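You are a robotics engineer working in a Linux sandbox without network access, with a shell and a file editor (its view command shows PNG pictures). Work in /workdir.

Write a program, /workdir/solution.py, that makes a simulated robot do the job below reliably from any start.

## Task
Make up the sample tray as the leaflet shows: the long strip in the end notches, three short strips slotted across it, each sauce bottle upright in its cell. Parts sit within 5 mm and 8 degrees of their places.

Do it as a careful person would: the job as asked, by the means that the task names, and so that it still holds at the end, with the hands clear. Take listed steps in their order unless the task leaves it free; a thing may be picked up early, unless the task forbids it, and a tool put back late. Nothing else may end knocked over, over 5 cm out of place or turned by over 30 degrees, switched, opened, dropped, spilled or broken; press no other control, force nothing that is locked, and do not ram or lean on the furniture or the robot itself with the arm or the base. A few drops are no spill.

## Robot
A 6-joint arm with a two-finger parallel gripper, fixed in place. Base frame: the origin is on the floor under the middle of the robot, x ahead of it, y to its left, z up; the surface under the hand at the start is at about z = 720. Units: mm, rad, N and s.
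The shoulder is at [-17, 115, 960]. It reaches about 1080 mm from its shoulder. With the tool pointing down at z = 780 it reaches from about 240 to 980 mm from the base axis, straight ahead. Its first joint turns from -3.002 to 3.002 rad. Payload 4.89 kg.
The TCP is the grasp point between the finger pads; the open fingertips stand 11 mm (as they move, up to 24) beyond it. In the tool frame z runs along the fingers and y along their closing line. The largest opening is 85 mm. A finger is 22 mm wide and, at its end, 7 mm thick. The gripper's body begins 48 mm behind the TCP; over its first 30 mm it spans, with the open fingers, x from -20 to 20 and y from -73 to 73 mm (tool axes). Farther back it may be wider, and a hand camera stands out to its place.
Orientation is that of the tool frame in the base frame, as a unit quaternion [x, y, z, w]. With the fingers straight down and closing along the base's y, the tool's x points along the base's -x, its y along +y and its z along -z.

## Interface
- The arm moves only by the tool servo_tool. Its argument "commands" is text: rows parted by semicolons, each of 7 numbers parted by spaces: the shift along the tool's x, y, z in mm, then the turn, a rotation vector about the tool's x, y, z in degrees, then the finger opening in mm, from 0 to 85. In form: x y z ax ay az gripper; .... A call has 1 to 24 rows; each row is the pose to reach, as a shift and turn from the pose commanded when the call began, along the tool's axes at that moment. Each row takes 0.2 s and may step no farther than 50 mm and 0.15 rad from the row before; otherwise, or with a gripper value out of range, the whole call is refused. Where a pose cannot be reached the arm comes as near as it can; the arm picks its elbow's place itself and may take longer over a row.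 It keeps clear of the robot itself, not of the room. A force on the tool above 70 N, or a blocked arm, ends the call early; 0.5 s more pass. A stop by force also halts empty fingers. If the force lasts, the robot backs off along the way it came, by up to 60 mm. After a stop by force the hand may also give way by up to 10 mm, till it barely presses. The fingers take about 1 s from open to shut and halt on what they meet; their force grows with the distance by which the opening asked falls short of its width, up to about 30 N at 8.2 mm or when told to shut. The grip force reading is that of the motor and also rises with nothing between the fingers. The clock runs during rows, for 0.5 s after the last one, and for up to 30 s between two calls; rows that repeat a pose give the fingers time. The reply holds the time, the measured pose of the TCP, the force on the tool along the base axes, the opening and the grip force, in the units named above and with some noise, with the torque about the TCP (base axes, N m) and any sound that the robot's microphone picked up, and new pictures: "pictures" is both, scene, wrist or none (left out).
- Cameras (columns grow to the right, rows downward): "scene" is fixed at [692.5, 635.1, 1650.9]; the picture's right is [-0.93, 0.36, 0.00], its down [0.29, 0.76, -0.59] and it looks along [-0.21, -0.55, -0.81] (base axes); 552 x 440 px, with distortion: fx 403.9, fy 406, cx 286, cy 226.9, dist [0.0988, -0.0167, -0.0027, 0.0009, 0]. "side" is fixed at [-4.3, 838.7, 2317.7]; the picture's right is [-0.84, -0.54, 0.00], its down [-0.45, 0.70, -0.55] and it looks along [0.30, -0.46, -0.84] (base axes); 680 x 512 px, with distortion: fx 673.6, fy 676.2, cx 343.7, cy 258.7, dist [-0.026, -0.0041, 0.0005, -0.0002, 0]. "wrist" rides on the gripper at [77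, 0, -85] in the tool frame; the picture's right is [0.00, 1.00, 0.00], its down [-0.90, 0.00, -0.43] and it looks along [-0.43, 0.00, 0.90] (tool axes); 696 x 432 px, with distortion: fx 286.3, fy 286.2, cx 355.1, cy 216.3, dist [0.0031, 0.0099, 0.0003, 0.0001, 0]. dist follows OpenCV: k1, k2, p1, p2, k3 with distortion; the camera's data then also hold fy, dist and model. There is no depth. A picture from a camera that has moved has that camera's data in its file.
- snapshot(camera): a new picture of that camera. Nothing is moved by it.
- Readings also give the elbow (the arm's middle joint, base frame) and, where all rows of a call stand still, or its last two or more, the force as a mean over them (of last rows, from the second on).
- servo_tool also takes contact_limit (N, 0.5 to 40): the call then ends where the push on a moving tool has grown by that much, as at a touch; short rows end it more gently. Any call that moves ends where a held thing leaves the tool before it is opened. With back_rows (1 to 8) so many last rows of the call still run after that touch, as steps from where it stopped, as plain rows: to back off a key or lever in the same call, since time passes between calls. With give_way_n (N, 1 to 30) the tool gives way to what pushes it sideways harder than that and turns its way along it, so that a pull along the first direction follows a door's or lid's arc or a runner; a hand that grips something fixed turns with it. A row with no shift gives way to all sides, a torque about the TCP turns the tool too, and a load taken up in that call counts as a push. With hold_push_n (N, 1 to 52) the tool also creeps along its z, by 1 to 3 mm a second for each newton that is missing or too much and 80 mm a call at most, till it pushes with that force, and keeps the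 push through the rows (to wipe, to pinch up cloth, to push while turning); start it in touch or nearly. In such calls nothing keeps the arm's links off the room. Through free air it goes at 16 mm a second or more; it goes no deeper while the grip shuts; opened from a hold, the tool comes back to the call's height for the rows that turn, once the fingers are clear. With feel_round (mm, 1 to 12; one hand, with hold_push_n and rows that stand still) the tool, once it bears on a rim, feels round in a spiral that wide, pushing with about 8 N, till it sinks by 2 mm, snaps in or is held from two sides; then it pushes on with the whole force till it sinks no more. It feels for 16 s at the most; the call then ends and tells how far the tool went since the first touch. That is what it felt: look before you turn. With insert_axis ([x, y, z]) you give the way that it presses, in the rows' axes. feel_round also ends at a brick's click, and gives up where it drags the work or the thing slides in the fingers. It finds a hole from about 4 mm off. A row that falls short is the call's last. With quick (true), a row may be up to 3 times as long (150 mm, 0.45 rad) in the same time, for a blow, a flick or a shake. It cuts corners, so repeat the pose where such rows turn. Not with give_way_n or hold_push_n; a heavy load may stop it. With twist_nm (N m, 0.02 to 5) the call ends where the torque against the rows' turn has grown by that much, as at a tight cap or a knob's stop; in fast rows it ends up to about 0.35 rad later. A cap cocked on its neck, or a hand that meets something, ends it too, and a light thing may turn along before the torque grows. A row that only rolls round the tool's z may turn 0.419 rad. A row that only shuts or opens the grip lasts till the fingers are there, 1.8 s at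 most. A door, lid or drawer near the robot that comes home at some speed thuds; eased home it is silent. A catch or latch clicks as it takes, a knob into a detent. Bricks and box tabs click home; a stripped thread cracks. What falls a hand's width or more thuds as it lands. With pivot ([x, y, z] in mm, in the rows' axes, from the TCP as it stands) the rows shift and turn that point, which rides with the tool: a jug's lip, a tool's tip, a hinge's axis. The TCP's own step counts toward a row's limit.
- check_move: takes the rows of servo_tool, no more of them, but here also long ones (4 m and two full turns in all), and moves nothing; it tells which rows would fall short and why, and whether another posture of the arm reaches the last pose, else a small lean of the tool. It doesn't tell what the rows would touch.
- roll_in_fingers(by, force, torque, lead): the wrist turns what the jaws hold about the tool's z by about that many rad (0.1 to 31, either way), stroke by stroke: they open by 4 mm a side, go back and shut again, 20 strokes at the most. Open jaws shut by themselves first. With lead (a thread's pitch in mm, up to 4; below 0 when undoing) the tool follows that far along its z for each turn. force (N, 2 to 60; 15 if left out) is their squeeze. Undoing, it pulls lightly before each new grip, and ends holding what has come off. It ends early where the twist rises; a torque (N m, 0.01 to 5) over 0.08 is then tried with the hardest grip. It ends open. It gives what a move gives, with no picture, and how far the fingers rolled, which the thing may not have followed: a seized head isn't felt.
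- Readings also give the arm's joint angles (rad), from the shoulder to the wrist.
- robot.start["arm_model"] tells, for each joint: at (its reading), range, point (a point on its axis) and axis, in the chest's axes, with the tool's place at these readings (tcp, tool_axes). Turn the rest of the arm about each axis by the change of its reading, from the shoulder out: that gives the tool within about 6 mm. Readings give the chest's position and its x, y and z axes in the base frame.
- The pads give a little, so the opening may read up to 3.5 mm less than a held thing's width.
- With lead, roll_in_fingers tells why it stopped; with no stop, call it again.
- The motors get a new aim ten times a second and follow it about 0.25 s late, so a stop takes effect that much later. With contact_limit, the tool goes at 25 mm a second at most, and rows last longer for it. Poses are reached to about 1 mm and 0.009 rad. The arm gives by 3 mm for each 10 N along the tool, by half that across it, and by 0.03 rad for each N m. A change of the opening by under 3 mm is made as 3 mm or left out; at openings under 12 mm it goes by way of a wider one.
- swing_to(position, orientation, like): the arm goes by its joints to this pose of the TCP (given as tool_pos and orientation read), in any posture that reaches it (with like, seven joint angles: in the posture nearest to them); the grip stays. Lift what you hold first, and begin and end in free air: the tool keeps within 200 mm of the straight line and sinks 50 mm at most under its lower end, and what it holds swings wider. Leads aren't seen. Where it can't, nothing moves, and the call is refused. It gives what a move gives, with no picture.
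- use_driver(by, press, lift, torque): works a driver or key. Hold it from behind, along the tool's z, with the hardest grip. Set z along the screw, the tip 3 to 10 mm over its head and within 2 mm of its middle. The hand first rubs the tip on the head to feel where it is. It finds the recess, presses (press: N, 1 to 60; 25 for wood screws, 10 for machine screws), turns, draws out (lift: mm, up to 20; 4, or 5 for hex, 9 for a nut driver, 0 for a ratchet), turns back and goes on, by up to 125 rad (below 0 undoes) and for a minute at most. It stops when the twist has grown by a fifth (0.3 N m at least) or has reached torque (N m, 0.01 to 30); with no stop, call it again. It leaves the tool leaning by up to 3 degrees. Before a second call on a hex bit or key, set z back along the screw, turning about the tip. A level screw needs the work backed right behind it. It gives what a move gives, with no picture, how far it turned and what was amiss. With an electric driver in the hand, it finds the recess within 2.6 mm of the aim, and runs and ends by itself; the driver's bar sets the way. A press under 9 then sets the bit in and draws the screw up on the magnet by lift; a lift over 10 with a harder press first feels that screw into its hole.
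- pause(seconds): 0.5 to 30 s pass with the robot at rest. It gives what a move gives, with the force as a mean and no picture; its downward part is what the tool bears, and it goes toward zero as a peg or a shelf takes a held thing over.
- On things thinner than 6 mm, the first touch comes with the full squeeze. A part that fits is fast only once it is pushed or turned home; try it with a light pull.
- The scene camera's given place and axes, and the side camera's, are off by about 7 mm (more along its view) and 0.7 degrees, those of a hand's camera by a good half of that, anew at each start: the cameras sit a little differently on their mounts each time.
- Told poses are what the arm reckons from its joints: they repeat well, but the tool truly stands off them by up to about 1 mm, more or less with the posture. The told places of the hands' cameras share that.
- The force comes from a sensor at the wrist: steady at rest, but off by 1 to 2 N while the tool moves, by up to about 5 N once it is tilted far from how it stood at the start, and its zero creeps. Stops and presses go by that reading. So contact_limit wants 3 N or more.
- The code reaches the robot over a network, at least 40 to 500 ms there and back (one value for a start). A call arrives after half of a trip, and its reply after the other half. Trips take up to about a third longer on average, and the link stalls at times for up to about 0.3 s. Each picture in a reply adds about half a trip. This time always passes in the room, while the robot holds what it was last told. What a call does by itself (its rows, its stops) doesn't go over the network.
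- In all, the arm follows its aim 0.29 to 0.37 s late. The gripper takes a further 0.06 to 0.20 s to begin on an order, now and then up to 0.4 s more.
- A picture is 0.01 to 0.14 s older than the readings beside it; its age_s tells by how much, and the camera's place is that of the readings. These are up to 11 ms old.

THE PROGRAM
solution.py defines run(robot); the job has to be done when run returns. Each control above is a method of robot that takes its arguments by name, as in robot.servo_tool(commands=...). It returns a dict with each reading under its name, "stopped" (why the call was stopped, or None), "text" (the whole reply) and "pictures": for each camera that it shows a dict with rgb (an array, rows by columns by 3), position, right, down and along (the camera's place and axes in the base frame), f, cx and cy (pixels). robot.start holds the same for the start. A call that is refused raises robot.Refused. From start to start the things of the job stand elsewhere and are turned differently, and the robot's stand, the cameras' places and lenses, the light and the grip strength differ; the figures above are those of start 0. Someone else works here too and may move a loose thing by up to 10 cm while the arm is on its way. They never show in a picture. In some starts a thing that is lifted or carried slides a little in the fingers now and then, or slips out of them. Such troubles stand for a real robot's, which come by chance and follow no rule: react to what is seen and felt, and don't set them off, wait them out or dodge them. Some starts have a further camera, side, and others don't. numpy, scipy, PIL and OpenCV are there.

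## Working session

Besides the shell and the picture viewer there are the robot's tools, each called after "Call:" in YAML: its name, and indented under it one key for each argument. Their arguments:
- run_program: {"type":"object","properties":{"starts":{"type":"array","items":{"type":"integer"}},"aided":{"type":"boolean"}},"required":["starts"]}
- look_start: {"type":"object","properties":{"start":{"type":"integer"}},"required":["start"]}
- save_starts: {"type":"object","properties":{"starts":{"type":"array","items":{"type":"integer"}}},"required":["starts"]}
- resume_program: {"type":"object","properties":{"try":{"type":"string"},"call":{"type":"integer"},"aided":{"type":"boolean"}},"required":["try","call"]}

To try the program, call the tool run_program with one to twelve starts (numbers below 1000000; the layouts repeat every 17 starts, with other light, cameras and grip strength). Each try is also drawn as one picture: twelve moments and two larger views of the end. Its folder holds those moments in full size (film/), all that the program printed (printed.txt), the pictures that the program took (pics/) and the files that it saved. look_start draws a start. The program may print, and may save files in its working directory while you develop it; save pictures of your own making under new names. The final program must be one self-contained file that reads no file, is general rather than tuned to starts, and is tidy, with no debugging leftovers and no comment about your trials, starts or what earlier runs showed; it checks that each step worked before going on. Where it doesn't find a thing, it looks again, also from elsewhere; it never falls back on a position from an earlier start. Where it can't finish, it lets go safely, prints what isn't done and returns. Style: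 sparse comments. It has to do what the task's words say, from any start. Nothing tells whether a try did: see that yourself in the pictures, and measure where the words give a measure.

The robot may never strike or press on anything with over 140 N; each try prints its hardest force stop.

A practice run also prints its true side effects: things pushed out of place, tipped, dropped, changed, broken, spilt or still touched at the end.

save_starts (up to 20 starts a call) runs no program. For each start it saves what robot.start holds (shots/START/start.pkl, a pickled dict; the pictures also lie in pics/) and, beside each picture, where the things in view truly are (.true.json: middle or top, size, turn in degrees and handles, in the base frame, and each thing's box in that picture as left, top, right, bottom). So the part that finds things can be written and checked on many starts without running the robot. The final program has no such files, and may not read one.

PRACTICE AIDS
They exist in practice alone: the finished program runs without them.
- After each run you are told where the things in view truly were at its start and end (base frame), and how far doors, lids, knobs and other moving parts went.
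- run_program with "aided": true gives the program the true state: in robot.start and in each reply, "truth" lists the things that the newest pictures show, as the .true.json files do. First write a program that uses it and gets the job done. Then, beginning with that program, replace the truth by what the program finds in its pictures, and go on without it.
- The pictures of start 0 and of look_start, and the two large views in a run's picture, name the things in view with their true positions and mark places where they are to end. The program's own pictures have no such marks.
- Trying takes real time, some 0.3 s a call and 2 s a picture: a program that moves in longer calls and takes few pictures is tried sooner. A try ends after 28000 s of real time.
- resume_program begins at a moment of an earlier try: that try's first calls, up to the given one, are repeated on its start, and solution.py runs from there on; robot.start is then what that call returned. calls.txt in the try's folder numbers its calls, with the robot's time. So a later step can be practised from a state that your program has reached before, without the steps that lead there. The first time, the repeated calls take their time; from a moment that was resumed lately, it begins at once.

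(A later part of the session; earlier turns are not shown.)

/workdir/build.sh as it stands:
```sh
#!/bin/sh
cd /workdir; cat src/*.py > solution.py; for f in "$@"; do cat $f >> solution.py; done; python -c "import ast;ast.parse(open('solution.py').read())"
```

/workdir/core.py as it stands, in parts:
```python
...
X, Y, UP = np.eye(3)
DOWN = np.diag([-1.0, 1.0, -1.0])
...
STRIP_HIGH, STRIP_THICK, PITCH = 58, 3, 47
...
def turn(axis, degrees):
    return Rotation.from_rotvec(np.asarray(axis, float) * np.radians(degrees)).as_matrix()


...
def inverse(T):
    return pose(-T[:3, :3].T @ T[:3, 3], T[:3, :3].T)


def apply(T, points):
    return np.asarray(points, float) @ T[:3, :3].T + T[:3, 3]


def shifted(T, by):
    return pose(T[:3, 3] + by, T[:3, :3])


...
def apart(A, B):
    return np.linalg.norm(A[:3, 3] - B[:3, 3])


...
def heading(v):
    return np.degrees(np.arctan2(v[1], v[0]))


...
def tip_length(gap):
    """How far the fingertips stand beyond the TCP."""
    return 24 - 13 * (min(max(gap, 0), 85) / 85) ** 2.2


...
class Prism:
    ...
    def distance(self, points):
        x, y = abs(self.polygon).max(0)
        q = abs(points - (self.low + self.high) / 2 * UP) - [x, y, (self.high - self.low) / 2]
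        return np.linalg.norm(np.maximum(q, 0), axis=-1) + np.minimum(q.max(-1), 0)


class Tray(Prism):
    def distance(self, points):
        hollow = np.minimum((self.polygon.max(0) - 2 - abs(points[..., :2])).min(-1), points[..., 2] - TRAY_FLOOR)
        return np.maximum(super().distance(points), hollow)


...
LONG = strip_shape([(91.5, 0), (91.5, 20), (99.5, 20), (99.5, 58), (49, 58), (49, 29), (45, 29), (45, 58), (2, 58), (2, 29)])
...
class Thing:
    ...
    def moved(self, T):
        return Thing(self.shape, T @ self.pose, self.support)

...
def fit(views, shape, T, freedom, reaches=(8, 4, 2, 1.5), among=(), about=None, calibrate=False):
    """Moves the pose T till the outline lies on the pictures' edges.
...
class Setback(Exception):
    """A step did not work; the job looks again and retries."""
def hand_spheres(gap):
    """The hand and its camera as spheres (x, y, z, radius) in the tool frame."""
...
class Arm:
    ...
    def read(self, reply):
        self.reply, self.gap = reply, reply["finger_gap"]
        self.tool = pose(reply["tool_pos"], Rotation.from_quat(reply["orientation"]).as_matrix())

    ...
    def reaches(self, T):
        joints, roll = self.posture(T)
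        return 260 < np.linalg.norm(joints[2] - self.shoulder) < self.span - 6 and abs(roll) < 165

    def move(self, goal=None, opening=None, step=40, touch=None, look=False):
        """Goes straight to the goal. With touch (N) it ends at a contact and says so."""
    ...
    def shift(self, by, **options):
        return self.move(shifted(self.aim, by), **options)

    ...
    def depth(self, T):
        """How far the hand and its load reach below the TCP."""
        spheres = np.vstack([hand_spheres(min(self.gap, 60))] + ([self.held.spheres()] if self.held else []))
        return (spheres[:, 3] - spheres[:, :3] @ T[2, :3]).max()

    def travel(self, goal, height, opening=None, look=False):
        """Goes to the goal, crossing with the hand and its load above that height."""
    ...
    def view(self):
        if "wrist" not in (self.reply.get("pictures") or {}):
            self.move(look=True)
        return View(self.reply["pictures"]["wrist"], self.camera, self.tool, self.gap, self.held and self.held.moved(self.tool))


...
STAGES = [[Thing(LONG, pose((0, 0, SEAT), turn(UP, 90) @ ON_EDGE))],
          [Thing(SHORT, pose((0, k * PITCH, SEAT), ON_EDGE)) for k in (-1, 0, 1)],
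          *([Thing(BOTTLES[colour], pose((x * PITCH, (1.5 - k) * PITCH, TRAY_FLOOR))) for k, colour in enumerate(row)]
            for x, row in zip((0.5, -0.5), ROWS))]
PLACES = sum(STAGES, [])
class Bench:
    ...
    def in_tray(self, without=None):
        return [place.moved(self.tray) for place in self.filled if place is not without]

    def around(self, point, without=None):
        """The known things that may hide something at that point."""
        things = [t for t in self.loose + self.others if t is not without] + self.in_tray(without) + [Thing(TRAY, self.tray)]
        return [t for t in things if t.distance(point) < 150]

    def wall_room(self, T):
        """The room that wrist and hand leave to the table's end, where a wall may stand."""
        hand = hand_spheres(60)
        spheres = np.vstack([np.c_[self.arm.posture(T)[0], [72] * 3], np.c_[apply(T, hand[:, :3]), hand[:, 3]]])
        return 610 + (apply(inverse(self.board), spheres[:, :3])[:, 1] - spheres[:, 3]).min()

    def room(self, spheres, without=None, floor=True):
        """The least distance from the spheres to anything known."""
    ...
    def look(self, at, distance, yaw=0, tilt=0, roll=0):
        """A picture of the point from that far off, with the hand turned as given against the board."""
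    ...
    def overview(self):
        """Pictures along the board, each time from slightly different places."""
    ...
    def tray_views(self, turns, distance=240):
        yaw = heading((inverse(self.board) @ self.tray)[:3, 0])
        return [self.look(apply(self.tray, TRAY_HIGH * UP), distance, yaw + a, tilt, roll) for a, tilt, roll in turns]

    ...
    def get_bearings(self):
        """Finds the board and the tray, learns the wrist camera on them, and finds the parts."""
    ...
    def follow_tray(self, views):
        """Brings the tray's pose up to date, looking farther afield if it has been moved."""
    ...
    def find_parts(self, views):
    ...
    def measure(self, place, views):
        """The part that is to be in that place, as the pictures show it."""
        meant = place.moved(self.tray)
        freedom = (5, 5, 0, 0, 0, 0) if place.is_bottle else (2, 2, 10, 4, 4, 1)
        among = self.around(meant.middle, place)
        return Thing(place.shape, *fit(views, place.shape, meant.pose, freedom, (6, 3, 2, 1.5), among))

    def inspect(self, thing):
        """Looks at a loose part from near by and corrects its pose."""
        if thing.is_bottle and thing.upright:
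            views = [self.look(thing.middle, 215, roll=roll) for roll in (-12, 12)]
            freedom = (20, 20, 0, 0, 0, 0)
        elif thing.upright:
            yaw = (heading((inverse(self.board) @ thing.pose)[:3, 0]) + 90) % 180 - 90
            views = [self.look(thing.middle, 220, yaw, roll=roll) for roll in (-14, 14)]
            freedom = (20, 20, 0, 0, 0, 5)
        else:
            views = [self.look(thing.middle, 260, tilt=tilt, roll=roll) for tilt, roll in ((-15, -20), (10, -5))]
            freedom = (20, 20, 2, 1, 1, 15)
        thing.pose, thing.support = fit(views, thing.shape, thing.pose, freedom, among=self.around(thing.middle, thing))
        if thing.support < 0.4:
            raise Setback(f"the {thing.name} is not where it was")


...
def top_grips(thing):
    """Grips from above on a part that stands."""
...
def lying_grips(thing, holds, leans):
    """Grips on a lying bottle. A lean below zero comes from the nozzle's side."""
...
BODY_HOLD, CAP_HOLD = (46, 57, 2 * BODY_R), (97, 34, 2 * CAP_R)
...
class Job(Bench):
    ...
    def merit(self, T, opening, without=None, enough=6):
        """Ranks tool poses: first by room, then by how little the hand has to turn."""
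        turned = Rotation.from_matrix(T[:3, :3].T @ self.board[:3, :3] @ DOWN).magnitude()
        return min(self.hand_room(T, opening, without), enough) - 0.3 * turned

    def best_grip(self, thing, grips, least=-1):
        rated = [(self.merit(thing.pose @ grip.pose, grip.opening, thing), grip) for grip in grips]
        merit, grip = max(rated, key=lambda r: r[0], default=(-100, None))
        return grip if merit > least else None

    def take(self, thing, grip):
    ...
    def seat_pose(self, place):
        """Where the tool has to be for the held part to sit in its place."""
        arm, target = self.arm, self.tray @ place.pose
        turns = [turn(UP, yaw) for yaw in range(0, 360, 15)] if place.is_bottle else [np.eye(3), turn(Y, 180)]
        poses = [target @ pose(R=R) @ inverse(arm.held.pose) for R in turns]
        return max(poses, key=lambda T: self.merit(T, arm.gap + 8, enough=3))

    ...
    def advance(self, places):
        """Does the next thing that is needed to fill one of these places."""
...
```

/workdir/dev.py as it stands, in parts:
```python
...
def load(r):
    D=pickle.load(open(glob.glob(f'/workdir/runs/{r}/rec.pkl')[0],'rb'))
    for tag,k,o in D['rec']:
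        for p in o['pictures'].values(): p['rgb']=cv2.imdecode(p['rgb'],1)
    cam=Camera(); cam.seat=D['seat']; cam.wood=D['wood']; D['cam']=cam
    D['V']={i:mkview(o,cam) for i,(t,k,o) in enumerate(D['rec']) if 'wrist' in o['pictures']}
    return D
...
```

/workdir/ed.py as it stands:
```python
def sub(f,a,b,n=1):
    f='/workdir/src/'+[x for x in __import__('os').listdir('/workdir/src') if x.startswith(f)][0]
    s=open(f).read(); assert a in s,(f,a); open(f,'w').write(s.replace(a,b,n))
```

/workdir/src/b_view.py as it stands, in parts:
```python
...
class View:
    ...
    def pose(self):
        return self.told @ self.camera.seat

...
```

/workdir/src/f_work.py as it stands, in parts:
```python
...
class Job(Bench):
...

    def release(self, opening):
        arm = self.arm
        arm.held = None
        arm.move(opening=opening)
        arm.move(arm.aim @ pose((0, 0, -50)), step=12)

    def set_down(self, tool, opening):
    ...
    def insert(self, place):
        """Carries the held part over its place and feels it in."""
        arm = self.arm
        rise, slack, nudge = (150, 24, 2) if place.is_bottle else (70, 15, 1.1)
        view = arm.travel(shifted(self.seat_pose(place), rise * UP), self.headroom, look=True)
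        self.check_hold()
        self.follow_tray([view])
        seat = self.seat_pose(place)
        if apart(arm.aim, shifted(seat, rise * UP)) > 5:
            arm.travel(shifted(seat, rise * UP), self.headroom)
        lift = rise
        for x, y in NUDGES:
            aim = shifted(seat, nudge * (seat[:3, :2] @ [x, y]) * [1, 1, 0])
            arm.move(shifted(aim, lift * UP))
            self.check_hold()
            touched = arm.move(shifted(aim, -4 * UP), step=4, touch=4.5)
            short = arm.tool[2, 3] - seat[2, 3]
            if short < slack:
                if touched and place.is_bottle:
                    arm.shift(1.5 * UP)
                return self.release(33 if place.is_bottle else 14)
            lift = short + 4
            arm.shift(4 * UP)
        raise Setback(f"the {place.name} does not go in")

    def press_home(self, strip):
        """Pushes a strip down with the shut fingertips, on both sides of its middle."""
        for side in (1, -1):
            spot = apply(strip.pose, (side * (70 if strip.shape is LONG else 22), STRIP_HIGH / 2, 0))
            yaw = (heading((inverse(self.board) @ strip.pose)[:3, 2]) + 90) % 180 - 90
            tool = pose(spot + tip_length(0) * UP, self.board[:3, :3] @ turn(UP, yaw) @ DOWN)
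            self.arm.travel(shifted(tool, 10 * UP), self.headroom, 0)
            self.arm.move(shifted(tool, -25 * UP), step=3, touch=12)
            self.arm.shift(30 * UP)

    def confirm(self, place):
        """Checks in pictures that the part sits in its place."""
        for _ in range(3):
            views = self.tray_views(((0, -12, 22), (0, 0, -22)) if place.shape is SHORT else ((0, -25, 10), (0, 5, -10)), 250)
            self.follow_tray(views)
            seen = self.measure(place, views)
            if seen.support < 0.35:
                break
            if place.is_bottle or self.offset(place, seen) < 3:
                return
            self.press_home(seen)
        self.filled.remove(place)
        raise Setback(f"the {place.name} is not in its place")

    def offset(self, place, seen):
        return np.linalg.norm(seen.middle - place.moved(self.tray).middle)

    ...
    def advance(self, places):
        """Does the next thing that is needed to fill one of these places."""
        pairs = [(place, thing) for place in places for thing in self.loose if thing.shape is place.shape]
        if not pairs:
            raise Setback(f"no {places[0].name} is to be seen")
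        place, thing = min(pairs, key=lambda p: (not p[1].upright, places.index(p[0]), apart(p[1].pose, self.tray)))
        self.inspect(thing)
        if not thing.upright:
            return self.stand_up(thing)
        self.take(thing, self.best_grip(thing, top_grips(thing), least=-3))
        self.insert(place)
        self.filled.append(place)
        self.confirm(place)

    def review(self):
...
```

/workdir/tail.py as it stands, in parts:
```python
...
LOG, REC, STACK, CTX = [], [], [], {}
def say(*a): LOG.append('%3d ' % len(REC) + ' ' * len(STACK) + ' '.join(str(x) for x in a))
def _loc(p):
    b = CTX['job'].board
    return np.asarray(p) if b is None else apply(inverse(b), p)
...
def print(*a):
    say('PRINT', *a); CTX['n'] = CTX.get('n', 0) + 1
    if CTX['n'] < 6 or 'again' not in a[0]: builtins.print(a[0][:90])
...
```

```bash
cd /workdir && python - <<'E'
from ed import sub
sub('e','''        freedom = (5, 5, 0, 0, 0, 0) if place.is_bottle else (2, 2, 10, 4, 4, 1)
        among = self.around(meant.middle, place)
        return Thing(place.shape, *fit(views, place.shape, meant.pose, freedom, (6, 3, 2, 1.5), among))''',
'''        freedom, reaches = ((5, 5, 0, 0, 0, 0), (6, 3, 2, 1.5)) if place.is_bottle else ((1, 1, 1, 1, 1, 1), (3, 2, 1.5))
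        return Thing(place.shape, *fit(views, place.shape, meant.pose, freedom, reaches, self.around(meant.middle, place)))''')
sub('e','''            views = [self.look(thing.middle, 215, roll=roll) for roll in (-12, 12)]
            freedom = (20, 20, 0, 0, 0, 0)''','''            views = [self.look(thing.middle, 205)]
            freedom = (20, 20, 0, 0, 0, 0)''')
sub('f','''        arm.move(arm.aim @ pose((0, 0, -50)), step=12)
''','''        arm.move(arm.aim @ pose((0, 0, -60)), step=12, look=look)
''')
sub('f',"def release(self, opening):","def release(self, opening, look=False):")
sub('f','''        """Carries the held part over its place and feels it in."""''','''        """Carries the held part over its place and feels it in. Returns how far above its seat the hand stopped."""''')
sub('f','''                return self.release(33 if place.is_bottle else 14)
''','''                self.release(33 if place.is_bottle else 14, look=True)
                return short
''')
s=open('src/f_work.py').read()
i,j=s.index("    def press_home"),s.index("    def offset")
s=s[:i]+'''    def press_home(self, place):
        """Pushes a strip down with the shut fingertips on both sides of its middle; true if it is down."""
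        arm, strip, proud = self.arm, place.moved(self.tray), []
        yaw = (heading((inverse(self.board) @ strip.pose)[:3, 2]) + 90) % 180 - 90
        for side in (1, -1):
            spot = apply(strip.pose, (side * (70 if strip.shape is LONG else 22), STRIP_HIGH / 2, 0))
            tool = pose(spot + tip_length(0) * UP, self.board[:3, :3] @ turn(UP, yaw) @ DOWN)
            arm.travel(shifted(tool, 25 * UP), tool[2, 3], 0)
            arm.move(shifted(tool, -8 * UP), step=3, touch=12)
            proud.append(arm.tool[2, 3] - tool[2, 3])
        arm.shift(30 * UP)
        return np.abs(proud).max() < 3

    def confirm(self, place):
        """Whether pictures show the part in its place; where the first leaves doubt, it looks from both sides."""
        views = [self.arm.view()] if place.is_bottle else self.tray_views([(0, -20, 20)])
        for sure in (0.55, 0.35):
            self.follow_tray(views)
            if self.measure(place, views).support > sure:
                return True
            views = self.tray_views(((0, -25, -20), (0, 5, 20)))
        return False

'''+s[j:]
s=s.replace('''        self.insert(place)
        self.filled.append(place)
        self.confirm(place)
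''','''        short = self.insert(place)
        self.filled.append(place)
        if not ((place.is_bottle or short < 2 or self.press_home(place)) and self.confirm(place)):
            self.filled.remove(place)
            raise Setback(f"the {place.name} is not in its place")
''').replace('''        for sure in (0.55, 0.35):
            self.follow_tray(views)
            if self.measure(place, views).support > sure:
                return True
            views = self.tray_views(((0, -25, -20), (0, 5, 20)))
        return False
''','''        self.follow_tray(views)
        if self.measure(place, views).support > 0.55:
            return True
        return self.measure(place, self.tray_views(((0, -25, -20), (0, 5, 20)))).support > 0.4
''')
open('src/f_work.py','w').write(s)
E
cat > lg.sh <<'E'
#!/bin/sh
sed -e 's/top \[ *0 *0 *100\]//; s/tilt 0 *$//; s/stopped in row/row/; s/: the force on the tool changed by as much as was as[a-z]*/ touch/; s/  */ /g' /workdir/runs/$1/log.txt | grep -v 'tray 5' | cut -c1-160
E
chmod +x lg.sh; ./build.sh tail.py
```

```text
(no output)
```

Call:
run_program:
  starts: [17,24,29]
  aided: true

```text
start 17: the program ran to its end; ended at 953 s after 356 calls; force stops 0; side effects: none; picture: runs/011_start17/film.png
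truly, at the start (base frame, mm): long divider strip middle [565.0, 317.0, 763.0], turned 0.0 degrees; short divider strip middle [535.0, 367.0, 763.0], turned 0.0 degrees; short divider strip middle [535.0, 417.0, 763.0], turned 0.0 degrees; short divider strip middle [535.0, 467.0, 763.0], turned 0.0 degrees; red sauce bottle middle [446.0, 40.0, 794.0], turned 114.0 degrees; yellow sauce bottle middle [502.0, -177.0, 794.0], turned -17.0 degrees; green sauce bottle middle [603.0, -425.0, 740.0], turned -179.0 degrees; white sauce bottle middle [647.0, -102.0, 794.0], turned -38.0 degrees; red sauce bottle middle [562.0, -422.0, 740.0], turned -177.0 degrees; yellow sauce bottle middle [640.0, -188.0, 794.0], turned -90.0 degrees; green sauce bottle middle [573.0, -196.0, 794.0], turned 32.0 degrees; white sauce bottle middle [450.0, 125.0, 794.0], turned -85.0 degrees; rubber ball middle [660.0, -268.0, 754.0], turned -90.0 degrees
truly, at the end (base frame, mm): long divider strip middle [600.0, 82.0, 765.0], turned 90.0 degrees; short divider strip middle [600.0, 34.0, 765.0], turned 0.0 degrees; short divider strip middle [600.0, 82.0, 765.0], turned 0.0 degrees; short divider strip middle [600.0, 128.0, 765.0], turned 0.0 degrees; red sauce bottle middle [624.0, 152.0, 798.0], turned 113.0 degrees; yellow sauce bottle middle [576.0, 58.0, 798.0], turned -16.0 degrees; green sauce bottle middle [603.0, -425.0, 740.0], turned -179.0 degrees; white sauce bottle middle [576.0, 152.0, 798.0], turned -39.0 degrees; red sauce bottle middle [562.0, -422.0, 740.0], turned -177.0 degrees; yellow sauce bottle middle [623.0, 105.0, 798.0], turned -90.0 degrees; green sauce bottle middle [623.0, 58.0, 798.0], turned 33.0 degrees; white sauce bottle middle [623.0, 11.0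, 798.0], turned -84.0 degrees; rubber ball middle [660.0, -268.0, 754.0], turned -90.0 degrees
truly, parts that move: lid left corner tab turns from 85 (shut) to 0 (open) degrees: -0 at the start, -0 to -0 on the way, -0 at the end; lid left corner tab turns from 85 (shut) to 0 (open) degrees: -0 at the start, -0 to -0 on the way, -0 at the end
Trying again: there is no room to take the green bottle
Trying again: there is no room to take the green bottle
Trying again: there is no room to take the green bottle
Trying again: there is no room to take the green bottle
Trying again: there is no room to take the green bottle
Not in the tray: green bottle, red bottle

start 24: the program ran to its end; ended at 530 s after 232 calls; force stops 0; side effects: none; picture: runs/011_start24/film.png
truly, at the start (base frame, mm): long divider strip middle [765.0, 417.0, 763.0], turned 0.0 degrees; short divider strip middle [735.0, 467.0, 763.0], turned 0.0 degrees; short divider strip middle [735.0, 517.0, 763.0], turned 0.0 degrees; short divider strip middle [735.0, 567.0, 763.0], turned 0.0 degrees; red sauce bottle middle [840.0, -8.0, 794.0], turned -90.0 degrees; yellow sauce bottle middle [636.0, -86.0, 794.0], turned -26.0 degrees; green sauce bottle middle [647.0, -216.0, 794.0], turned 33.0 degrees; white sauce bottle middle [638.0, 14.0, 794.0], turned 104.0 degrees; red sauce bottle middle [784.0, -308.0, 740.0], turned -3.0 degrees; yellow sauce bottle middle [840.0, -88.0, 794.0], turned -90.0 degrees; green sauce bottle middle [713.0, -112.0, 794.0], turned 82.0 degrees; white sauce bottle middle [702.0, 61.0, 794.0], turned 83.0 degrees; rubber ball middle [860.0, -168.0, 754.0], turned -90.0 degrees
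truly, at the end (base frame, mm): long divider strip middle [801.0, 181.0, 765.0], turned 90.0 degrees; short divider strip middle [800.0, 134.0, 765.0], turned 0.0 degrees; short divider strip middle [801.0, 181.0, 765.0], turned 0.0 degrees; short divider strip middle [801.0, 228.0, 765.0], turned 0.0 degrees; red sauce bottle middle [824.0, 252.0, 798.0], turned -90.0 degrees; yellow sauce bottle middle [777.0, 159.0, 798.0], turned -25.0 degrees; green sauce bottle middle [777.0, 206.0, 798.0], turned 33.0 degrees; white sauce bottle middle [777.0, 252.0, 798.0], turned 104.0 degrees; red sauce bottle middle [777.0, 111.0, 798.0], turned -27.0 degrees; yellow sauce bottle middle [824.0, 206.0, 798.0], turned -90.0 degrees; green sauce bottle middle [824.0, 158.0, 798.0], turned 81.0 degrees; white sauce bottle middle [824.0, 111.0, 798.0], turned 81.0 degrees; white sample tray middle [801.0, 182.0, 753.0], turned -90.0 degrees; bottle work board middle [775.0, 182.0, 733.0], turned -90.0 degrees; rubber ball middle [860.0, -168.0, 754.0], turned -90.0 degrees; sample tray leaflet middle [1154.0, 314.0, 853.0], turned -77.0 degrees
truly, parts that move: lid left corner tab turns from 85 (shut) to 0 (open) degrees: -0 at the start, -0 to -0 on the way, -0 at the end; lid left corner tab turns from 85 (shut) to 0 (open) degrees: -0 at the start, -0 to -0 on the way, -0 at the end; lid left corner tab turns from 85 (shut) to 0 (open) degrees: -0.1 at the start, -0.1 to -0.1 on the way, -0.1 at the end; lid left corner tab turns from 85 (shut) to 0 (open) degrees: -0 at the start, -0 to -0 on the way, -0 at the end
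The tray is made up.

start 29: the program ran to its end; ended at 506 s after 232 calls; force stops 0; side effects: none; picture: runs/011_start29/film.png
truly, at the start (base frame, mm): long divider strip middle [105.0, 765.0, 763.0], turned 45.0 degrees; short divider strip middle [48.0, 779.0, 763.0], turned 45.0 degrees; short divider strip middle [13.0, 815.0, 763.0], turned 45.0 degrees; short divider strip middle [-22.0, 850.0, 763.0], turned 45.0 degrees; red sauce bottle middle [472.0, 513.0, 794.0], turned -18.0 degrees; yellow sauce bottle middle [354.0, 321.0, 794.0], turned 96.0 degrees; green sauce bottle middle [514.0, 217.0, 782.0], turned -129.0 degrees; white sauce bottle middle [270.0, 458.0, 794.0], turned -112.0 degrees; red sauce bottle middle [648.0, 264.0, 740.0], turned -134.0 degrees; yellow sauce bottle middle [515.0, 461.0, 794.0], turned -45.0 degrees; green sauce bottle middle [455.0, 401.0, 794.0], turned -45.0 degrees; white sauce bottle middle [356.0, 472.0, 794.0], turned -69.0 degrees; bottle work board middle [278.0, 606.0, 733.0], turned -45.0 degrees; white sample tray middle [296.0, 624.0, 753.0], turned -45.0 degrees
truly, at the end (base frame, mm): long divider strip middle [296.0, 624.0, 765.0], turned 135.0 degrees; short divider strip middle [329.0, 591.0, 765.0], turned 45.0 degrees; short divider strip middle [296.0, 625.0, 765.0], turned 45.0 degrees; short divider strip middle [262.0, 657.0, 765.0], turned 45.0 degrees; red sauce bottle middle [262.0, 691.0, 798.0], turned -19.0 degrees; yellow sauce bottle middle [296.0, 591.0, 798.0], turned 95.0 degrees; green sauce bottle middle [263.0, 624.0, 798.0], turned -128.0 degrees; white sauce bottle middle [230.0, 657.0, 798.0], turned -113.0 degrees; red sauce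 bottle middle [329.0, 557.0, 798.0], turned -109.0 degrees; yellow sauce bottle middle [296.0, 657.0, 798.0], turned -45.0 degrees; green sauce bottle middle [329.0, 623.0, 798.0], turned -45.0 degrees; white sauce bottle middle [363.0, 591.0, 798.0], turned -68.0 degrees; white sample tray middle [296.0, 624.0, 753.0], turned -45.0 degrees; bottle work board middle [278.0, 606.0, 733.0], turned -45.0 degrees; sample tray leaflet middle [552.0, 836.0, 853.0], turned -47.0 degrees; rubber ball middle [586.0, 418.0, 754.0], turned -45.0 degrees
truly, parts that move: lid left corner tab turns from 85 (shut) to 0 (open) degrees: -0 at the start, -0 to -0 on the way, -0 at the end; lid left corner tab turns from 85 (shut) to 0 (open) degrees: -0 at the start, -0 to -0 on the way, -0 at the end; lid left corner tab turns from 85 (shut) to 0 (open) degrees: -0.1 at the start, -0.1 to -0.1 on the way, -0.1 at the end
The tray is made up.
```

```bash
cd /workdir; ./lg.sh 011_start17 | grep 'part\|inspected\|PRINT' | sed -n '1,14p;25,31p'; echo; ./lg.sh 011_start24 | tail -32 | head -22;  ./lg.sh 011_start29 | grep -n 'stand_up' -A12; for r in 17 24 29; do ./lg.sh 011_start$r | grep -o 'measured.* s=[0-9.]*' | sed 's/measured \(..\).*s=/\1/' | tr '\n' ' '; echo; ./lg.sh 011_start$r | grep -o 'tray [124] .* s=[0-9.]*' | sed 's/.*s=//' | tr '\n' ' '; echo; done
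```

```text
 12 part green bottle [ 28.4 -507.8 8.3] top [ 2 -100 2] s=0.98 err [ 0.7 -0.9 0.3] tilt 90
 12 part red bottle [ -12.5 -504.4 8.2] top [ 5 -100 1] s=0.98 err [ 0.9 -0.6 0.2] tilt 90
 12 part yellow bottle [ 65.3 -270.5 62. ] s=0.90 err [ 0.5 -0.6 -0. ] 
 12 part white bottle [ 72.3 -184.4 62. ] s=0.90 err [ 0.4 -0.4 0. ] 
 12 part yellow bottle [ -72.8 -259.4 62. ] s=0.89 err [ 0.3 -0.6 -0. ] 
 12 part red bottle [-128.9 -42. 62. ] s=0.84 err [ 0.1 -0.3 -0. ] 
 12 part long strip [ -9.8 234.9 31. ] s=0.84 err [-0.1 -0.3 -0. ] 
 12 part white bottle [-124.9 42.8 62. ] s=0.82 err [ 0. -0.4 -0. ] 
 12 part green bottle [ -1.7 -278.5 62. ] s=0.77 err [ 0.5 -0.6 -0. ] 
 12 part short strip [-39.8 384.1 31. ] s=0.69 err [-0.1 -1. -0. ] 
 12 part short strip [-39.6 334.2 31. ] s=0.66 err [ 0. -0.9 -0. ] 
 12 part short strip [-39.6 285.1 31. ] s=0.57 err [ 0.1 -0.1 -0. ] 
 14 inspected long strip [ -9.4 235.1 31. ] s=0.71 err [ 0.3 -0. -0. ] 
 31 inspected short strip [-39. 284.7 31. ] s=0.80 err [ 0.6 -0.5 -0. ] 
174 part green bottle [ 28. -508. 7.5] top [ 3 -100 0] s=0.97 err [ 0.4 -1.1 -0.5] tilt 90
174 part red bottle [ -12.9 -504.5 7.6] top [ 5 -100 1] s=0.96 err [ 0.5 -0.6 -0.4] tilt 90
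177 inspected green bottle [ 28. -507.4 8.8] top [ 3 -100 0] s=0.96 err [ 0.4 -0.5 0.8] tilt 90
177 PRINT Trying again: there is no room to take the green bottle
184 part red bottle [ -12.4 -504.8 7.1] top [ 5 -100 1] s=1.00 err [ 1. -0.9 -0.9] tilt 90
184 part green bottle [ 28.5 -507.4 8.1] top [ 2 -100 2] s=0.99 err [ 0.9 -0.5 0.1] tilt 90
187 inspected green bottle [ 28.2 -507.4 7.6] top [ 3 -100 0] s=0.95 err [ 0.6 -0.5 -0.4] tilt 90

178 tray 1 [26.2 0.1 0. ] yaw -0.16 d 0.1 s=0.98 err [0.6 0.1 0. ] 
178 measured yellow bottle [ 3.2 -22.8 66. ] s=0.82 err [1.6 0.1 0. ] tilt 0 off [0.6 0.5 0. ]
182 inspected red bottle [ 8.9 -490.2 8.6] top [ -6 -100 1] s=0.98 err [ 0.6 -0.2 0.6] tilt 90
182 stand_up red bottle [ 8.9 -490.2 8.6] top [ -6 -100 1] s=0.98 err [ 0.6 -0.2 0.6] tilt 90
182 take red bottle [ 8.9 -490.2 8.6] top [ -6 -100 1] s=0.98 err [ 0.6 -0.2 0.6] tilt 90 
187 set_down 
191 stop row 14 touch tcp [ -50.2 -228.1 25.7] F [0.6, 0.2, 1.4] gap 40.0
199 inspected red bottle [ -49.6 -244.9 19.8] top [ 0 -100 0] s=0.93 err [ 0.9 -0. -0.2] tilt 90
199 stand_up red bottle [ -49.6 -244.9 19.8] top [ 0 -100 0] s=0.93 err [ 0.9 -0. -0.2] tilt 90
199 take red bottle [ -49.6 -244.9 19.8] top [ 0 -100 0] s=0.93 err [ 0.9 -0. -0.2] tilt 90 
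204 set_down 
208 stop row 14 touch tcp [ -50. -241.6 50.7] F [1.2, 0.5, 2.8] gap 40.3
215 inspected red bottle [ -49. -245.2 62. ] s=0.73 err [ 1.6 -0.4 0. ] 
215 take red bottle [ -49. -245.2 62. ] s=0.73 err [ 1.6 -0.4 0. ] 
220 insert red bottle
222 tray 1 [26.1 -0.2 0. ] yaw -0.21 d 0.4 s=0.98 err [ 0.4 -0.3 0. ] 
225 stop row 15 touch tcp [ 2.4 -70.8 112.9] F [-0.1, 1.0, 1.5] gap 25.9
228 confirm red bottle
228 tray 1 [26.2 -0.1 0. ] yaw -0.14 d 0.2 s=1.00 err [ 0.6 -0.2 0. ] 
228 measured red bottle [ 2.4 -70.6 66. ] s=0.72 err [0.9 0.3 0. ] tilt 0 off [-0.1 -0. 0. ]
228 review
233 tray 4 [25.8 -0. 0. ] yaw -0.19 d 0.4 s=0.94 err [ 0.2 -0.1 0. ] 
104:182 stand_up red bottle [ 19.8 -503.3 8. ] top [ 72 -69 0] s=0.98 err [ 0.2 -0.6 0. ] tilt 90
105-182 take red bottle [ 19.8 -503.3 8. ] top [ 72 -69 0] s=0.98 err [ 0.2 -0.6 0. ] tilt 90 
106-187 set_down 
107-191 stop row 14 touch tcp [ -49.1 -228.4 24.6] F [0.7, -0.8, 1.1] gap 39.9
108-199 inspected red bottle [ -49. -245. 19.4] top [ 71 -71 0] s=0.92 err [ 1. -0.4 -0.6] tilt 90
109:199 stand_up red bottle [ -49. -245. 19.4] top [ 71 -71 0] s=0.92 err [ 1. -0.4 -0.6] tilt 90
110-199 take red bottle [ -49. -245. 19.4] top [ 71 -71 0] s=0.92 err [ 1. -0.4 -0.6] tilt 90 
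111-204 set_down 
112-208 stop row 14 touch tcp [ -49.9 -241.6 50.7] F [2.0, -0.5, 0.3] gap 40.3
113-215 inspected red bottle [ -49. -245.7 62. ] s=0.74 err [1.5 0.2 0. ] 
114-215 take red bottle [ -49. -245.7 62. ] s=0.74 err [1.5 0.2 0. ] 
115-220 insert red bottle
116-222 tray 1 [26.5 -0.1 0. ] yaw 0.01 d 0.7 s=0.98 err [ 1.4 0.3 -0. ] 
117-225 stop row 15 touch tcp [ 3.6 -71.3 113. ] F [0.0, -0.1, 0.9] gap 26.0
118-228 confirm red bottle
119-228 tray 1 [26.1 0. 0. ] yaw 0.08 d 0.4 s=0.98 err [ 1.1 0.1 -0. ] 
120-228 measured red bottle [ 2.6 -70.7 66. ] s=0.77 err [ 1.4 0.4 -0. ] tilt 0 off [-0.2 -0.2 0. ]
121-228 review
lo0.82 sh0.78 sh0.76 sh0.73 re0.89 ye0.86 gr0.83 wh0.83 wh0.92 ye0.85 
1.00 0.98 1.00 0.97 1.00 0.98 1.00 0.98 1.00 0.97 1.00 1.00 1.00 1.00 0.99 1.00 1.00 0.96 1.00 1.00 0.99 0.99 0.99 0.99 0.99 0.99 0.99 0.99 0.99 0.99 0.98 0.99 0.99 0.99 0.99 0.99 0.99 0.99 0.99 
lo0.92 sh0.80 sh0.89 sh0.94 re0.78 ye0.83 gr0.77 wh0.82 wh0.74 gr0.72 ye0.82 re0.72 re0.90 ye0.94 gr0.89 wh0.89 wh0.86 gr0.82 ye0.86 re0.92 
1.00 0.99 1.00 0.99 1.00 0.99 1.00 0.99 0.99 0.98 0.99 1.00 1.00 1.00 0.97 0.99 1.00 0.98 0.99 1.00 1.00 0.98 0.98 1.00 0.94 
lo0.78 sh0.81 sh0.75 sh0.87 re0.81 ye0.87 gr0.76 wh0.82 wh0.85 gr0.70 ye0.86 re0.77 re0.95 ye0.92 gr0.89 wh0.92 wh0.88 gr0.85 ye0.89 re0.92 
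0.99 0.98 0.99 0.97 1.00 0.97 1.00 0.98 0.99 0.98 0.99 0.99 0.99 1.00 0.98 1.00 1.00 0.97 0.98 0.98 0.98 1.00 0.98 0.98 0.88 
```

```bash
cd /workdir && cat >> dev.py <<'E'
class FakeRobot:
    class Refused(Exception): pass
    def __init__(s,D): s.start=D['rec'][0][2]
def fakejob(D):
    j=Job(FakeRobot(D)); j.board=D['board']; j.tray=D['tray']; j.arm.camera=D['cam']; return j
E
python - <<'E'
from dev import *
D=load('011_start17'); j=fakejob(D); j.filled=PLACES[:9]+[PLACES[10]]
j.find_parts([D['V'][i] for i in sorted(D['V']) if 165<i<174][-7:-2])
for t in j.loose:
    print(t.name,apply(inverse(j.board),t.middle))
    for hold in (CAP_HOLD,(97,31,25.6),(100,31,25.6)):
      for lean in (40,30,20,10,0,-10):
        for g in lying_grips(t,[hold],[lean]):
            T=t.pose@g.pose; s=hand_spheres(g.opening); s[:,:3]=apply(T,s[:,:3]); o=[u for u in j.loose if u is not t][0]
            d=o.distance(s[:,:3])-s[:,3]
            print(hold[:2],lean,'merit %.1f wall %.1f nb %.1f'%(j.merit(T,g.opening,t),j.wall_room(T),d.min()),hand_spheres(g.opening)[d.argmin()],'floor %.1f'%((s[:,2]-s[:,3]).min()-720),j.arm.reaches(T))
    break
E
```

```text
green bottle [  28.03 -508.05    7.5 ]
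(97, 34) 40 merit -6.5 wall 48.6 nb -6.0 [-7.   27.   -5.73  7.  ] floor 0.8 True
(97, 34) 30 merit -5.7 wall 26.5 nb -5.3 [-7.   27.   -5.73  7.  ] floor 0.6 True
(97, 34) 20 merit -4.9 wall 5.0 nb -4.4 [-7.   27.   -5.73  7.  ] floor 0.9 True
(97, 34) 10 merit -15.9 wall -15.4 nb -3.5 [-7.   27.   -5.73  7.  ] floor 1.6 True
(97, 34) 0 merit -34.5 wall -34.0 nb -2.6 [-7.   27.   -5.73  7.  ] floor 2.8 True
(97, 34) 0 merit -11.7 wall -11.2 nb -2.6 [  7.   -27.    -5.73   7.  ] floor 2.8 True
(97, 34) -10 merit -58.9 wall -49.1 nb -2.0 [  7.   -27.    -5.73   7.  ] floor 1.6 True
(97, 31) 40 merit -5.1 wall 48.6 nb -4.6 [-7.   25.5  -5.41  7.  ] floor 0.5 True
(97, 31) 30 merit -4.5 wall 26.5 nb -4.0 [-7.   25.5  -5.41  7.  ] floor 0.3 True
(97, 31) 20 merit -3.7 wall 5.0 nb -3.2 [-7.   25.5  -5.41  7.  ] floor 0.6 True
(97, 31) 10 merit -15.9 wall -15.4 nb -2.4 [-7.   25.5  -5.41  7.  ] floor 1.3 True
(97, 31) 0 merit -34.5 wall -34.0 nb -1.7 [-7.   25.5  -5.41  7.  ] floor 2.5 True
(97, 31) 0 merit -11.7 wall -11.2 nb -1.7 [  7.   -25.5   -5.41   7.  ] floor 2.5 True
(97, 31) -10 merit -58.9 wall -49.1 nb -1.1 [  7.   -25.5   -5.41   7.  ] floor 1.3 True
(100, 31) 40 merit -5.2 wall 45.6 nb -4.7 [-7.   25.5  -5.41  7.  ] floor 0.5 True
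(100, 31) 30 merit -4.5 wall 23.5 nb -4.0 [-7.   25.5  -5.41  7.  ] floor 0.3 True
(100, 31) 20 merit -3.8 wall 2.0 nb -3.3 [-7.   25.5  -5.41  7.  ] floor 0.6 True
(100, 31) 10 merit -18.9 wall -18.4 nb -2.5 [-7.   25.5  -5.41  7.  ] floor 1.3 True
(100, 31) 0 merit -37.5 wall -37.0 nb -1.7 [-7.   25.5  -5.41  7.  ] floor 2.5 True
(100, 31) 0 merit -14.3 wall -13.8 nb -1.7 [  7.   -25.5   -5.41   7.  ] floor 2.5 True
(100, 31) -10 merit -61.9 wall -51.7 nb 5.0 [  8.   -19.     3.59   3.5 ] floor 1.3 True
```

```bash
cd /workdir && grep -n -i "STOP\|LOST" runs/00[5-8]_*/log.txt runs/00[5-8]_*/printed.txt 2>/dev/null | cut -c1-230 | head -20; head -24 runs/006_start33/log.txt | cut -c1-170; ls runs/006_start33
```

```text
runs/008_start41/log.txt:21:STOP stopped in row 1: the held thing left the tool; the commanded pose is now the measured one [837.2 -28.4 839.2]
runs/008_start41/log.txt:23:LOST red
runs/008_start48/log.txt:1:STOP stopped in row 6: the held thing left the tool; the commanded pose is now the measured one [681.2 308.4 929.7]
runs/008_start48/log.txt:12:STOP stopped in row 8: the held thing left the tool; the commanded pose is now the measured one [719.6 182.4 899.9]
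runs/008_start48/log.txt:67:STOP stopped in row 3: the held thing left the tool; the commanded pose is now the measured one [ 651.7 -330.7  799. ]
runs/008_start48/log.txt:72:STOP stopped in row 5: the arm was blocked (forearm on something outside); the commanded pose is now the measured one [ 669.9 -303.9  901.3]
runs/008_start48/log.txt:73:STOP stopped in row 3: the arm was blocked; the commanded pose is now the measured one [ 670.5 -314.5  870. ]
runs/008_start48/log.txt:74:STOP stopped in row 12: the arm was blocked (forearm on something outside); the commanded pose is now the measured one [ 674.9 -308.6  845.6]
runs/008_start48/log.txt:81:STOP stopped in row 3: the arm was blocked (forearm on something outside); the commanded pose is now the measured one [ 671.6 -298.6  806.1]
runs/008_start48/log.txt:83:LOST green
runs/005_start1/printed.txt:6:go [650. 182. 796.] err [ 0.4 -0.2  2.2] [0.08 0.08 0.  ] F [-0.2, -0.2, 1.1] [-0.01, -0.02, -0.01] gap 2.9 22.4 t 18.0 stopped in row 13: the force on the tool changed by as much as was asked; the co
runs/005_start1/printed.txt:19:stopped in row 13: the force on the tool changed by as much as was asked; the commanded pose now lies on the row's line, as far along as the tool got
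runs/005_start1/printed.txt:22:go [670. 135. 796.] err [-0.7  0.4  1.6] [-0.11 -0.23  0.  ] F [-0.3, -0.1, 1.0] [0.02, -0.03, 0.0] gap 2.9 22.2 t 38.0 stopped in row 17: the force on the tool changed by as much as was asked; the c
runs/005_start1/printed.txt:35:stopped in row 17: the force on the tool changed by as much as was asked; the commanded pose now lies on the row's line, as far along as the tool got
runs/005_start1/printed.txt:38:go [670. 182. 796.] err [ 0.5 -0.1  2.2] [-0.    0.11  0.  ] F [0.0, -0.3, 1.4] [0.04, -0.01, 0.0] gap 2.9 22.1 t 57.0 stopped in row 17: the force on the tool changed by as much as was asked; the co
runs/005_start1/printed.txt:51:stopped in row 17: the force on the tool changed by as much as was asked; the commanded pose now lies on the row's line, as far along as the tool got
runs/005_start1/printed.txt:54:go [670. 229. 796.] err [ 0.2 -0.1  2.4] [0.   0.11 0.  ] F [0.0, -0.1, 1.1] [0.02, -0.02, 0.03] gap 2.9 21.8 t 77.8 stopped in row 17: the force on the tool changed by as much as was asked; the comm
runs/005_start1/printed.txt:67:stopped in row 17: the force on the tool changed by as much as was asked; the commanded pose now lies on the row's line, as far along as the tool got
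runs/005_start1/printed.txt:75:go [673.5 252.5 840. ] err [-0.2  0.2  2.8] [ 0.23 -0.23 -0.11] F [-0.6, -0.4, 1.5] [0.04, -0.1, 0.01] gap 25.2 26.6 t 98.1 stopped in row 18: the force on the tool changed by as much as was asked; t
runs/005_start1/printed.txt:88:stopped in row 18: the force on the tool changed by as much as was asked; the commanded pose now lies on the row's line, as far along as the tool got
calls.txt
film
film.png
pics
printed.txt
solution.pyhead: cannot open 'runs/006_start33/log.txt' for reading: No such file or directory
```

```bash
cd /workdir && head -16 runs/006_start33/printed.txt | cut -c1-210; grep -l "left the tool" runs/*/calls.txt runs/*/printed.txt; sed -n '1,2p;11,12p' runs/008_start48/log.txt | cut -c1-200
```

```text
MOVE t 29.7 long divider strip [715. 367. 898.] [750. 132. 765.] 0 tcp [749.7 131.8 899.7] [705.5 417.2 900.6]
SLIP t 39.9 short [19.7  0.1 32.8] [18.8  0.  35.8] 0.0 3 [751.0, 86.0, 864.0] gap 2.9 [769.9  85.9 899.8]
MOVE t 52.8 long divider strip [715. 367. 763.] [751. 132. 765.] 1 tcp [770.1  85.8 900.1] [705.7 466.9 899.7]
MOVE t 52.8 short divider strip [685. 417. 763.] [752.  85. 765.] 0 tcp [770.1  85.8 900.1] [705.7 466.9 899.7]
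MOVE t 74.5 short divider strip [685. 468. 867.] [750. 133. 765.] 0 tcp [769.4 132.5 899.9] [703.7 517.7 899.1]
MOVE t 83.2 short divider strip [685. 417. 867.] [751.  85. 765.] 0 tcp [705.  517.4 899. ] [738.1 344.6 899.2]
MOVE t 83.2 short divider strip [685. 467. 763.] [750. 133. 765.] 0 tcp [705.  517.4 899. ] [738.1 344.6 899.2]
MOVE t 83.2 short divider strip [685. 517. 763.] [697. 429. 747.] 90 tcp [705.  517.4 899. ] [738.1 344.6 899.2]
stopped in row 5: the held thing left the tool; the commanded pose is now the measured one None
SLIP t 83.2 short [20.4  0.3 31.9] [ 41.7  84.1 152.2] 0.0 90 [697.0, 429.0, 747.0] gap 0.0 [738.1 344.6 899.2]
MOVE t 85.1 short divider strip [685. 517. 763.] [697. 429. 747.] 90 tcp [738.1 344.6 899.2] [770.4 178.2 861.8]
MOVE t 117.4 red sauce bottle [773. 201. 940.] [772. 204. 798.] 0 tcp [773.7 202.3 843.1] [773.5 202.3 984.8]
stopped in row 5: the held thing left the tool; the commanded pose is now the measured one None
SLIP t 126.7 yellow [ 0.2  0.5 45.5] [1.000e-01 3.000e-01 1.657e+02] -178.0 0 [615.0, -125.0, 794.0] gap 0.0 [ 614.5 -125.1  959.7]
LOST yellow
MOVE t 158.1 green sauce bottle [ 607. -252.  794.] [774. 109. 798.] 0 tcp [772.9 107.6 984.4] [612.9 -62.  984.3]
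runs/006_start18/printed.txt
runs/006_start20/printed.txt
runs/006_start33/printed.txt
STOP stopped in row 6: the held thing left the tool; the commanded pose is now the measured one [681.2 308.4 929.7]
long
short
STOP stopped in row 8: the held thing left the tool; the commanded pose is now the measured one [719.6 182.4 899.9]
```

View /workdir/runs/006_start33/film.png

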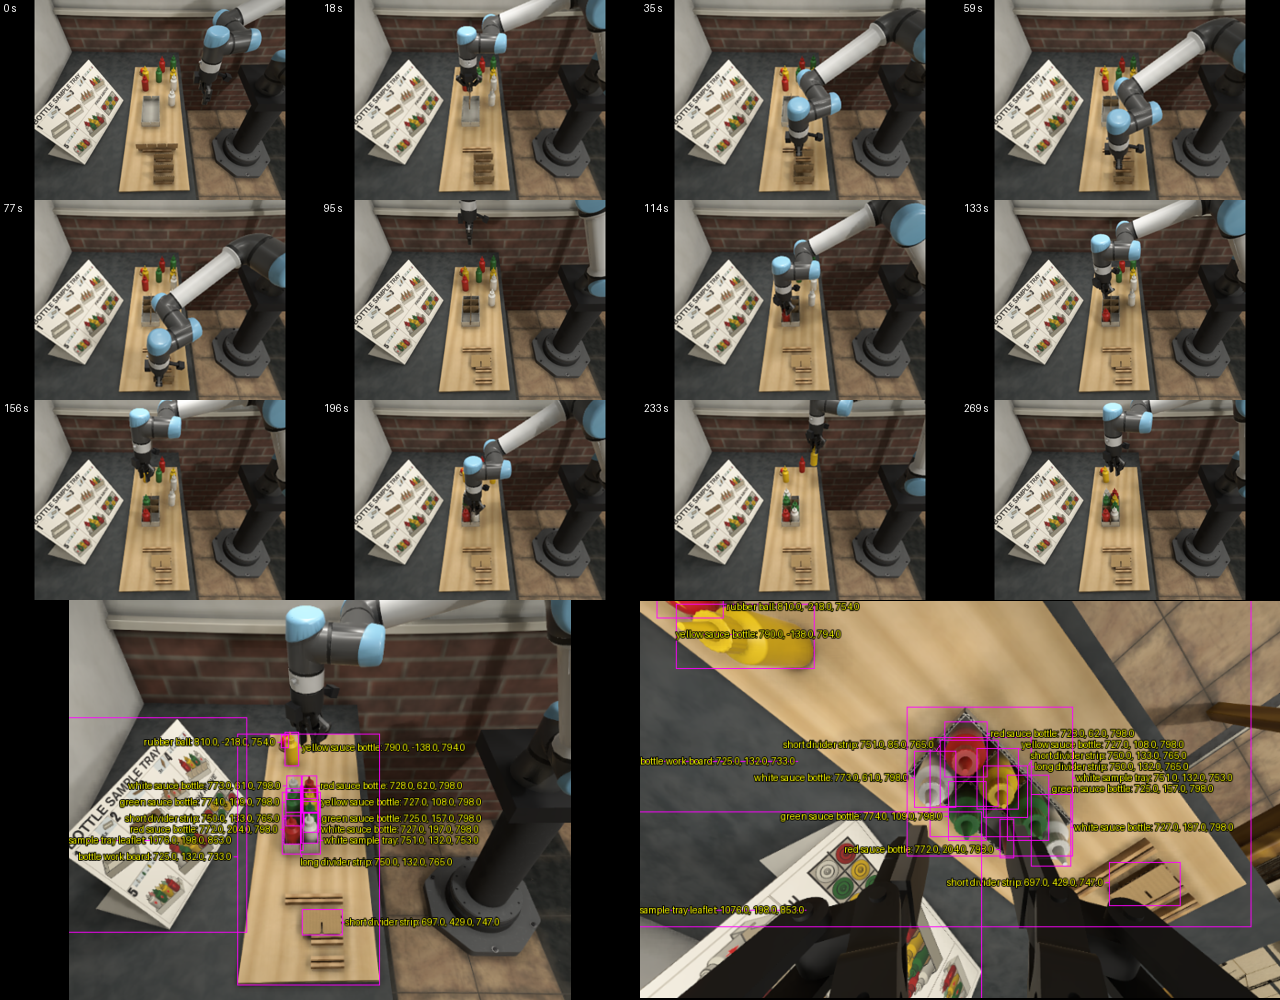

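```bash
cd /workdir && python - <<'E'
from ed import sub
sub('e','''        if not (self.arm.reaches(T) and self.arm.reaches(before)):
            return -100''','''        if not all(self.arm.reaches(P) and self.wall_room(P) > 4 for P in (T, before)):
            return -100''')
sub('e',"return min(self.room(swept, without, floor), self.wall_room(T), self.wall_room(before))","return self.room(swept, without, floor)")
sub('f',"(30, 20, 0, -20, 40)), least=-4))","(30, 20, 0, -20, 40)), least=-7))")
E
cat > drop1.py <<'E'

def _run(robot):
    job = Job(robot); arm = job.arm
    job.get_bearings()
    rng = np.random.default_rng(int(arm.camera.wood[0] * 1e5))
    first = rng.random() < 0.6
    if first: job.advance(STAGES[0])
    for k, place in enumerate(PLACES[:4]):
        if place in job.filled: continue
        thing = min([t for t in job.loose if t.shape is place.shape], key=lambda t: apart(t.pose, job.tray))
        job.inspect(thing); job.take(thing, job.best_grip(thing, top_grips(thing), -3))
        goal = shifted(job.seat_pose(place), 70 * UP)
        lvl = job.headroom + arm.depth(goal)
        arm.shift((lvl - arm.aim[2, 3]) * UP); over = shifted(goal, (lvl - goal[2, 3]) * UP)
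        way = inverse(arm.aim) @ over; way = np.r_[way[:3, 3], Rotation.from_matrix(way[:3, :3]).as_rotvec(degrees=True)]
        n = int(max(np.linalg.norm(way[:3]) / 28, np.linalg.norm(way[3:]) / 7)) + 1
        at = [0, 1.0, 0.35, 0.68][k] * (n - 2) if first else rng.uniform(0, n - 2)
        arm.read(robot.servo_tool(commands='; '.join(' '.join('%.3f' % v for v in (*way * (i + 1) / n, 0 if i < at - 1 else 20)) for i in range(n))))
        arm.aim = arm.tool; arm.held = None; arm.opening = 20
        STACK.append('ov%d' % k); job.overview(); STACK.pop()
        tr = [t for t in CTX['truth'] if 'div' in t['name']]
        STACK.append('aim'); job.look(apply(job.board, (0, 150, 0)), 450); STACK.pop()
        tr = [t for t in CTX['truth'] if 'div' in t['name']]
        known = CTX.setdefault('known', [])
        new = [t for t in tr if all(np.linalg.norm(np.array(t['centre']) - c) > 8 for c in known + [u.middle for u in job.loose + job.in_tray()])]
        say('dropped', [(_loc(t['centre']).round().tolist(), t['yaw'], t['tilt']) for t in new])
        for t in new[:1]:
            known.append(np.array(t['centre'])); STACK.append('near%d' % k)
            for tilt, roll in ((-25, -22), (-25, 22), (12, 22), (12, -22)): job.look(np.array(t['centre']), 240, 0, tilt, roll)
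            STACK.pop()
        CTX.setdefault('state', {})[k] = dict(loose=[(t.name, t.pose) for t in job.loose], filled=[PLACES.index(p) for p in job.filled], rails=[(t.shape.polygon, t.pose) for t in job.rails], new=new)
        pickle.dump(CTX['state'], open('state.pkl', 'wb'))
E
./build.sh tail.py drop1.py
```

```text
(no output)
```

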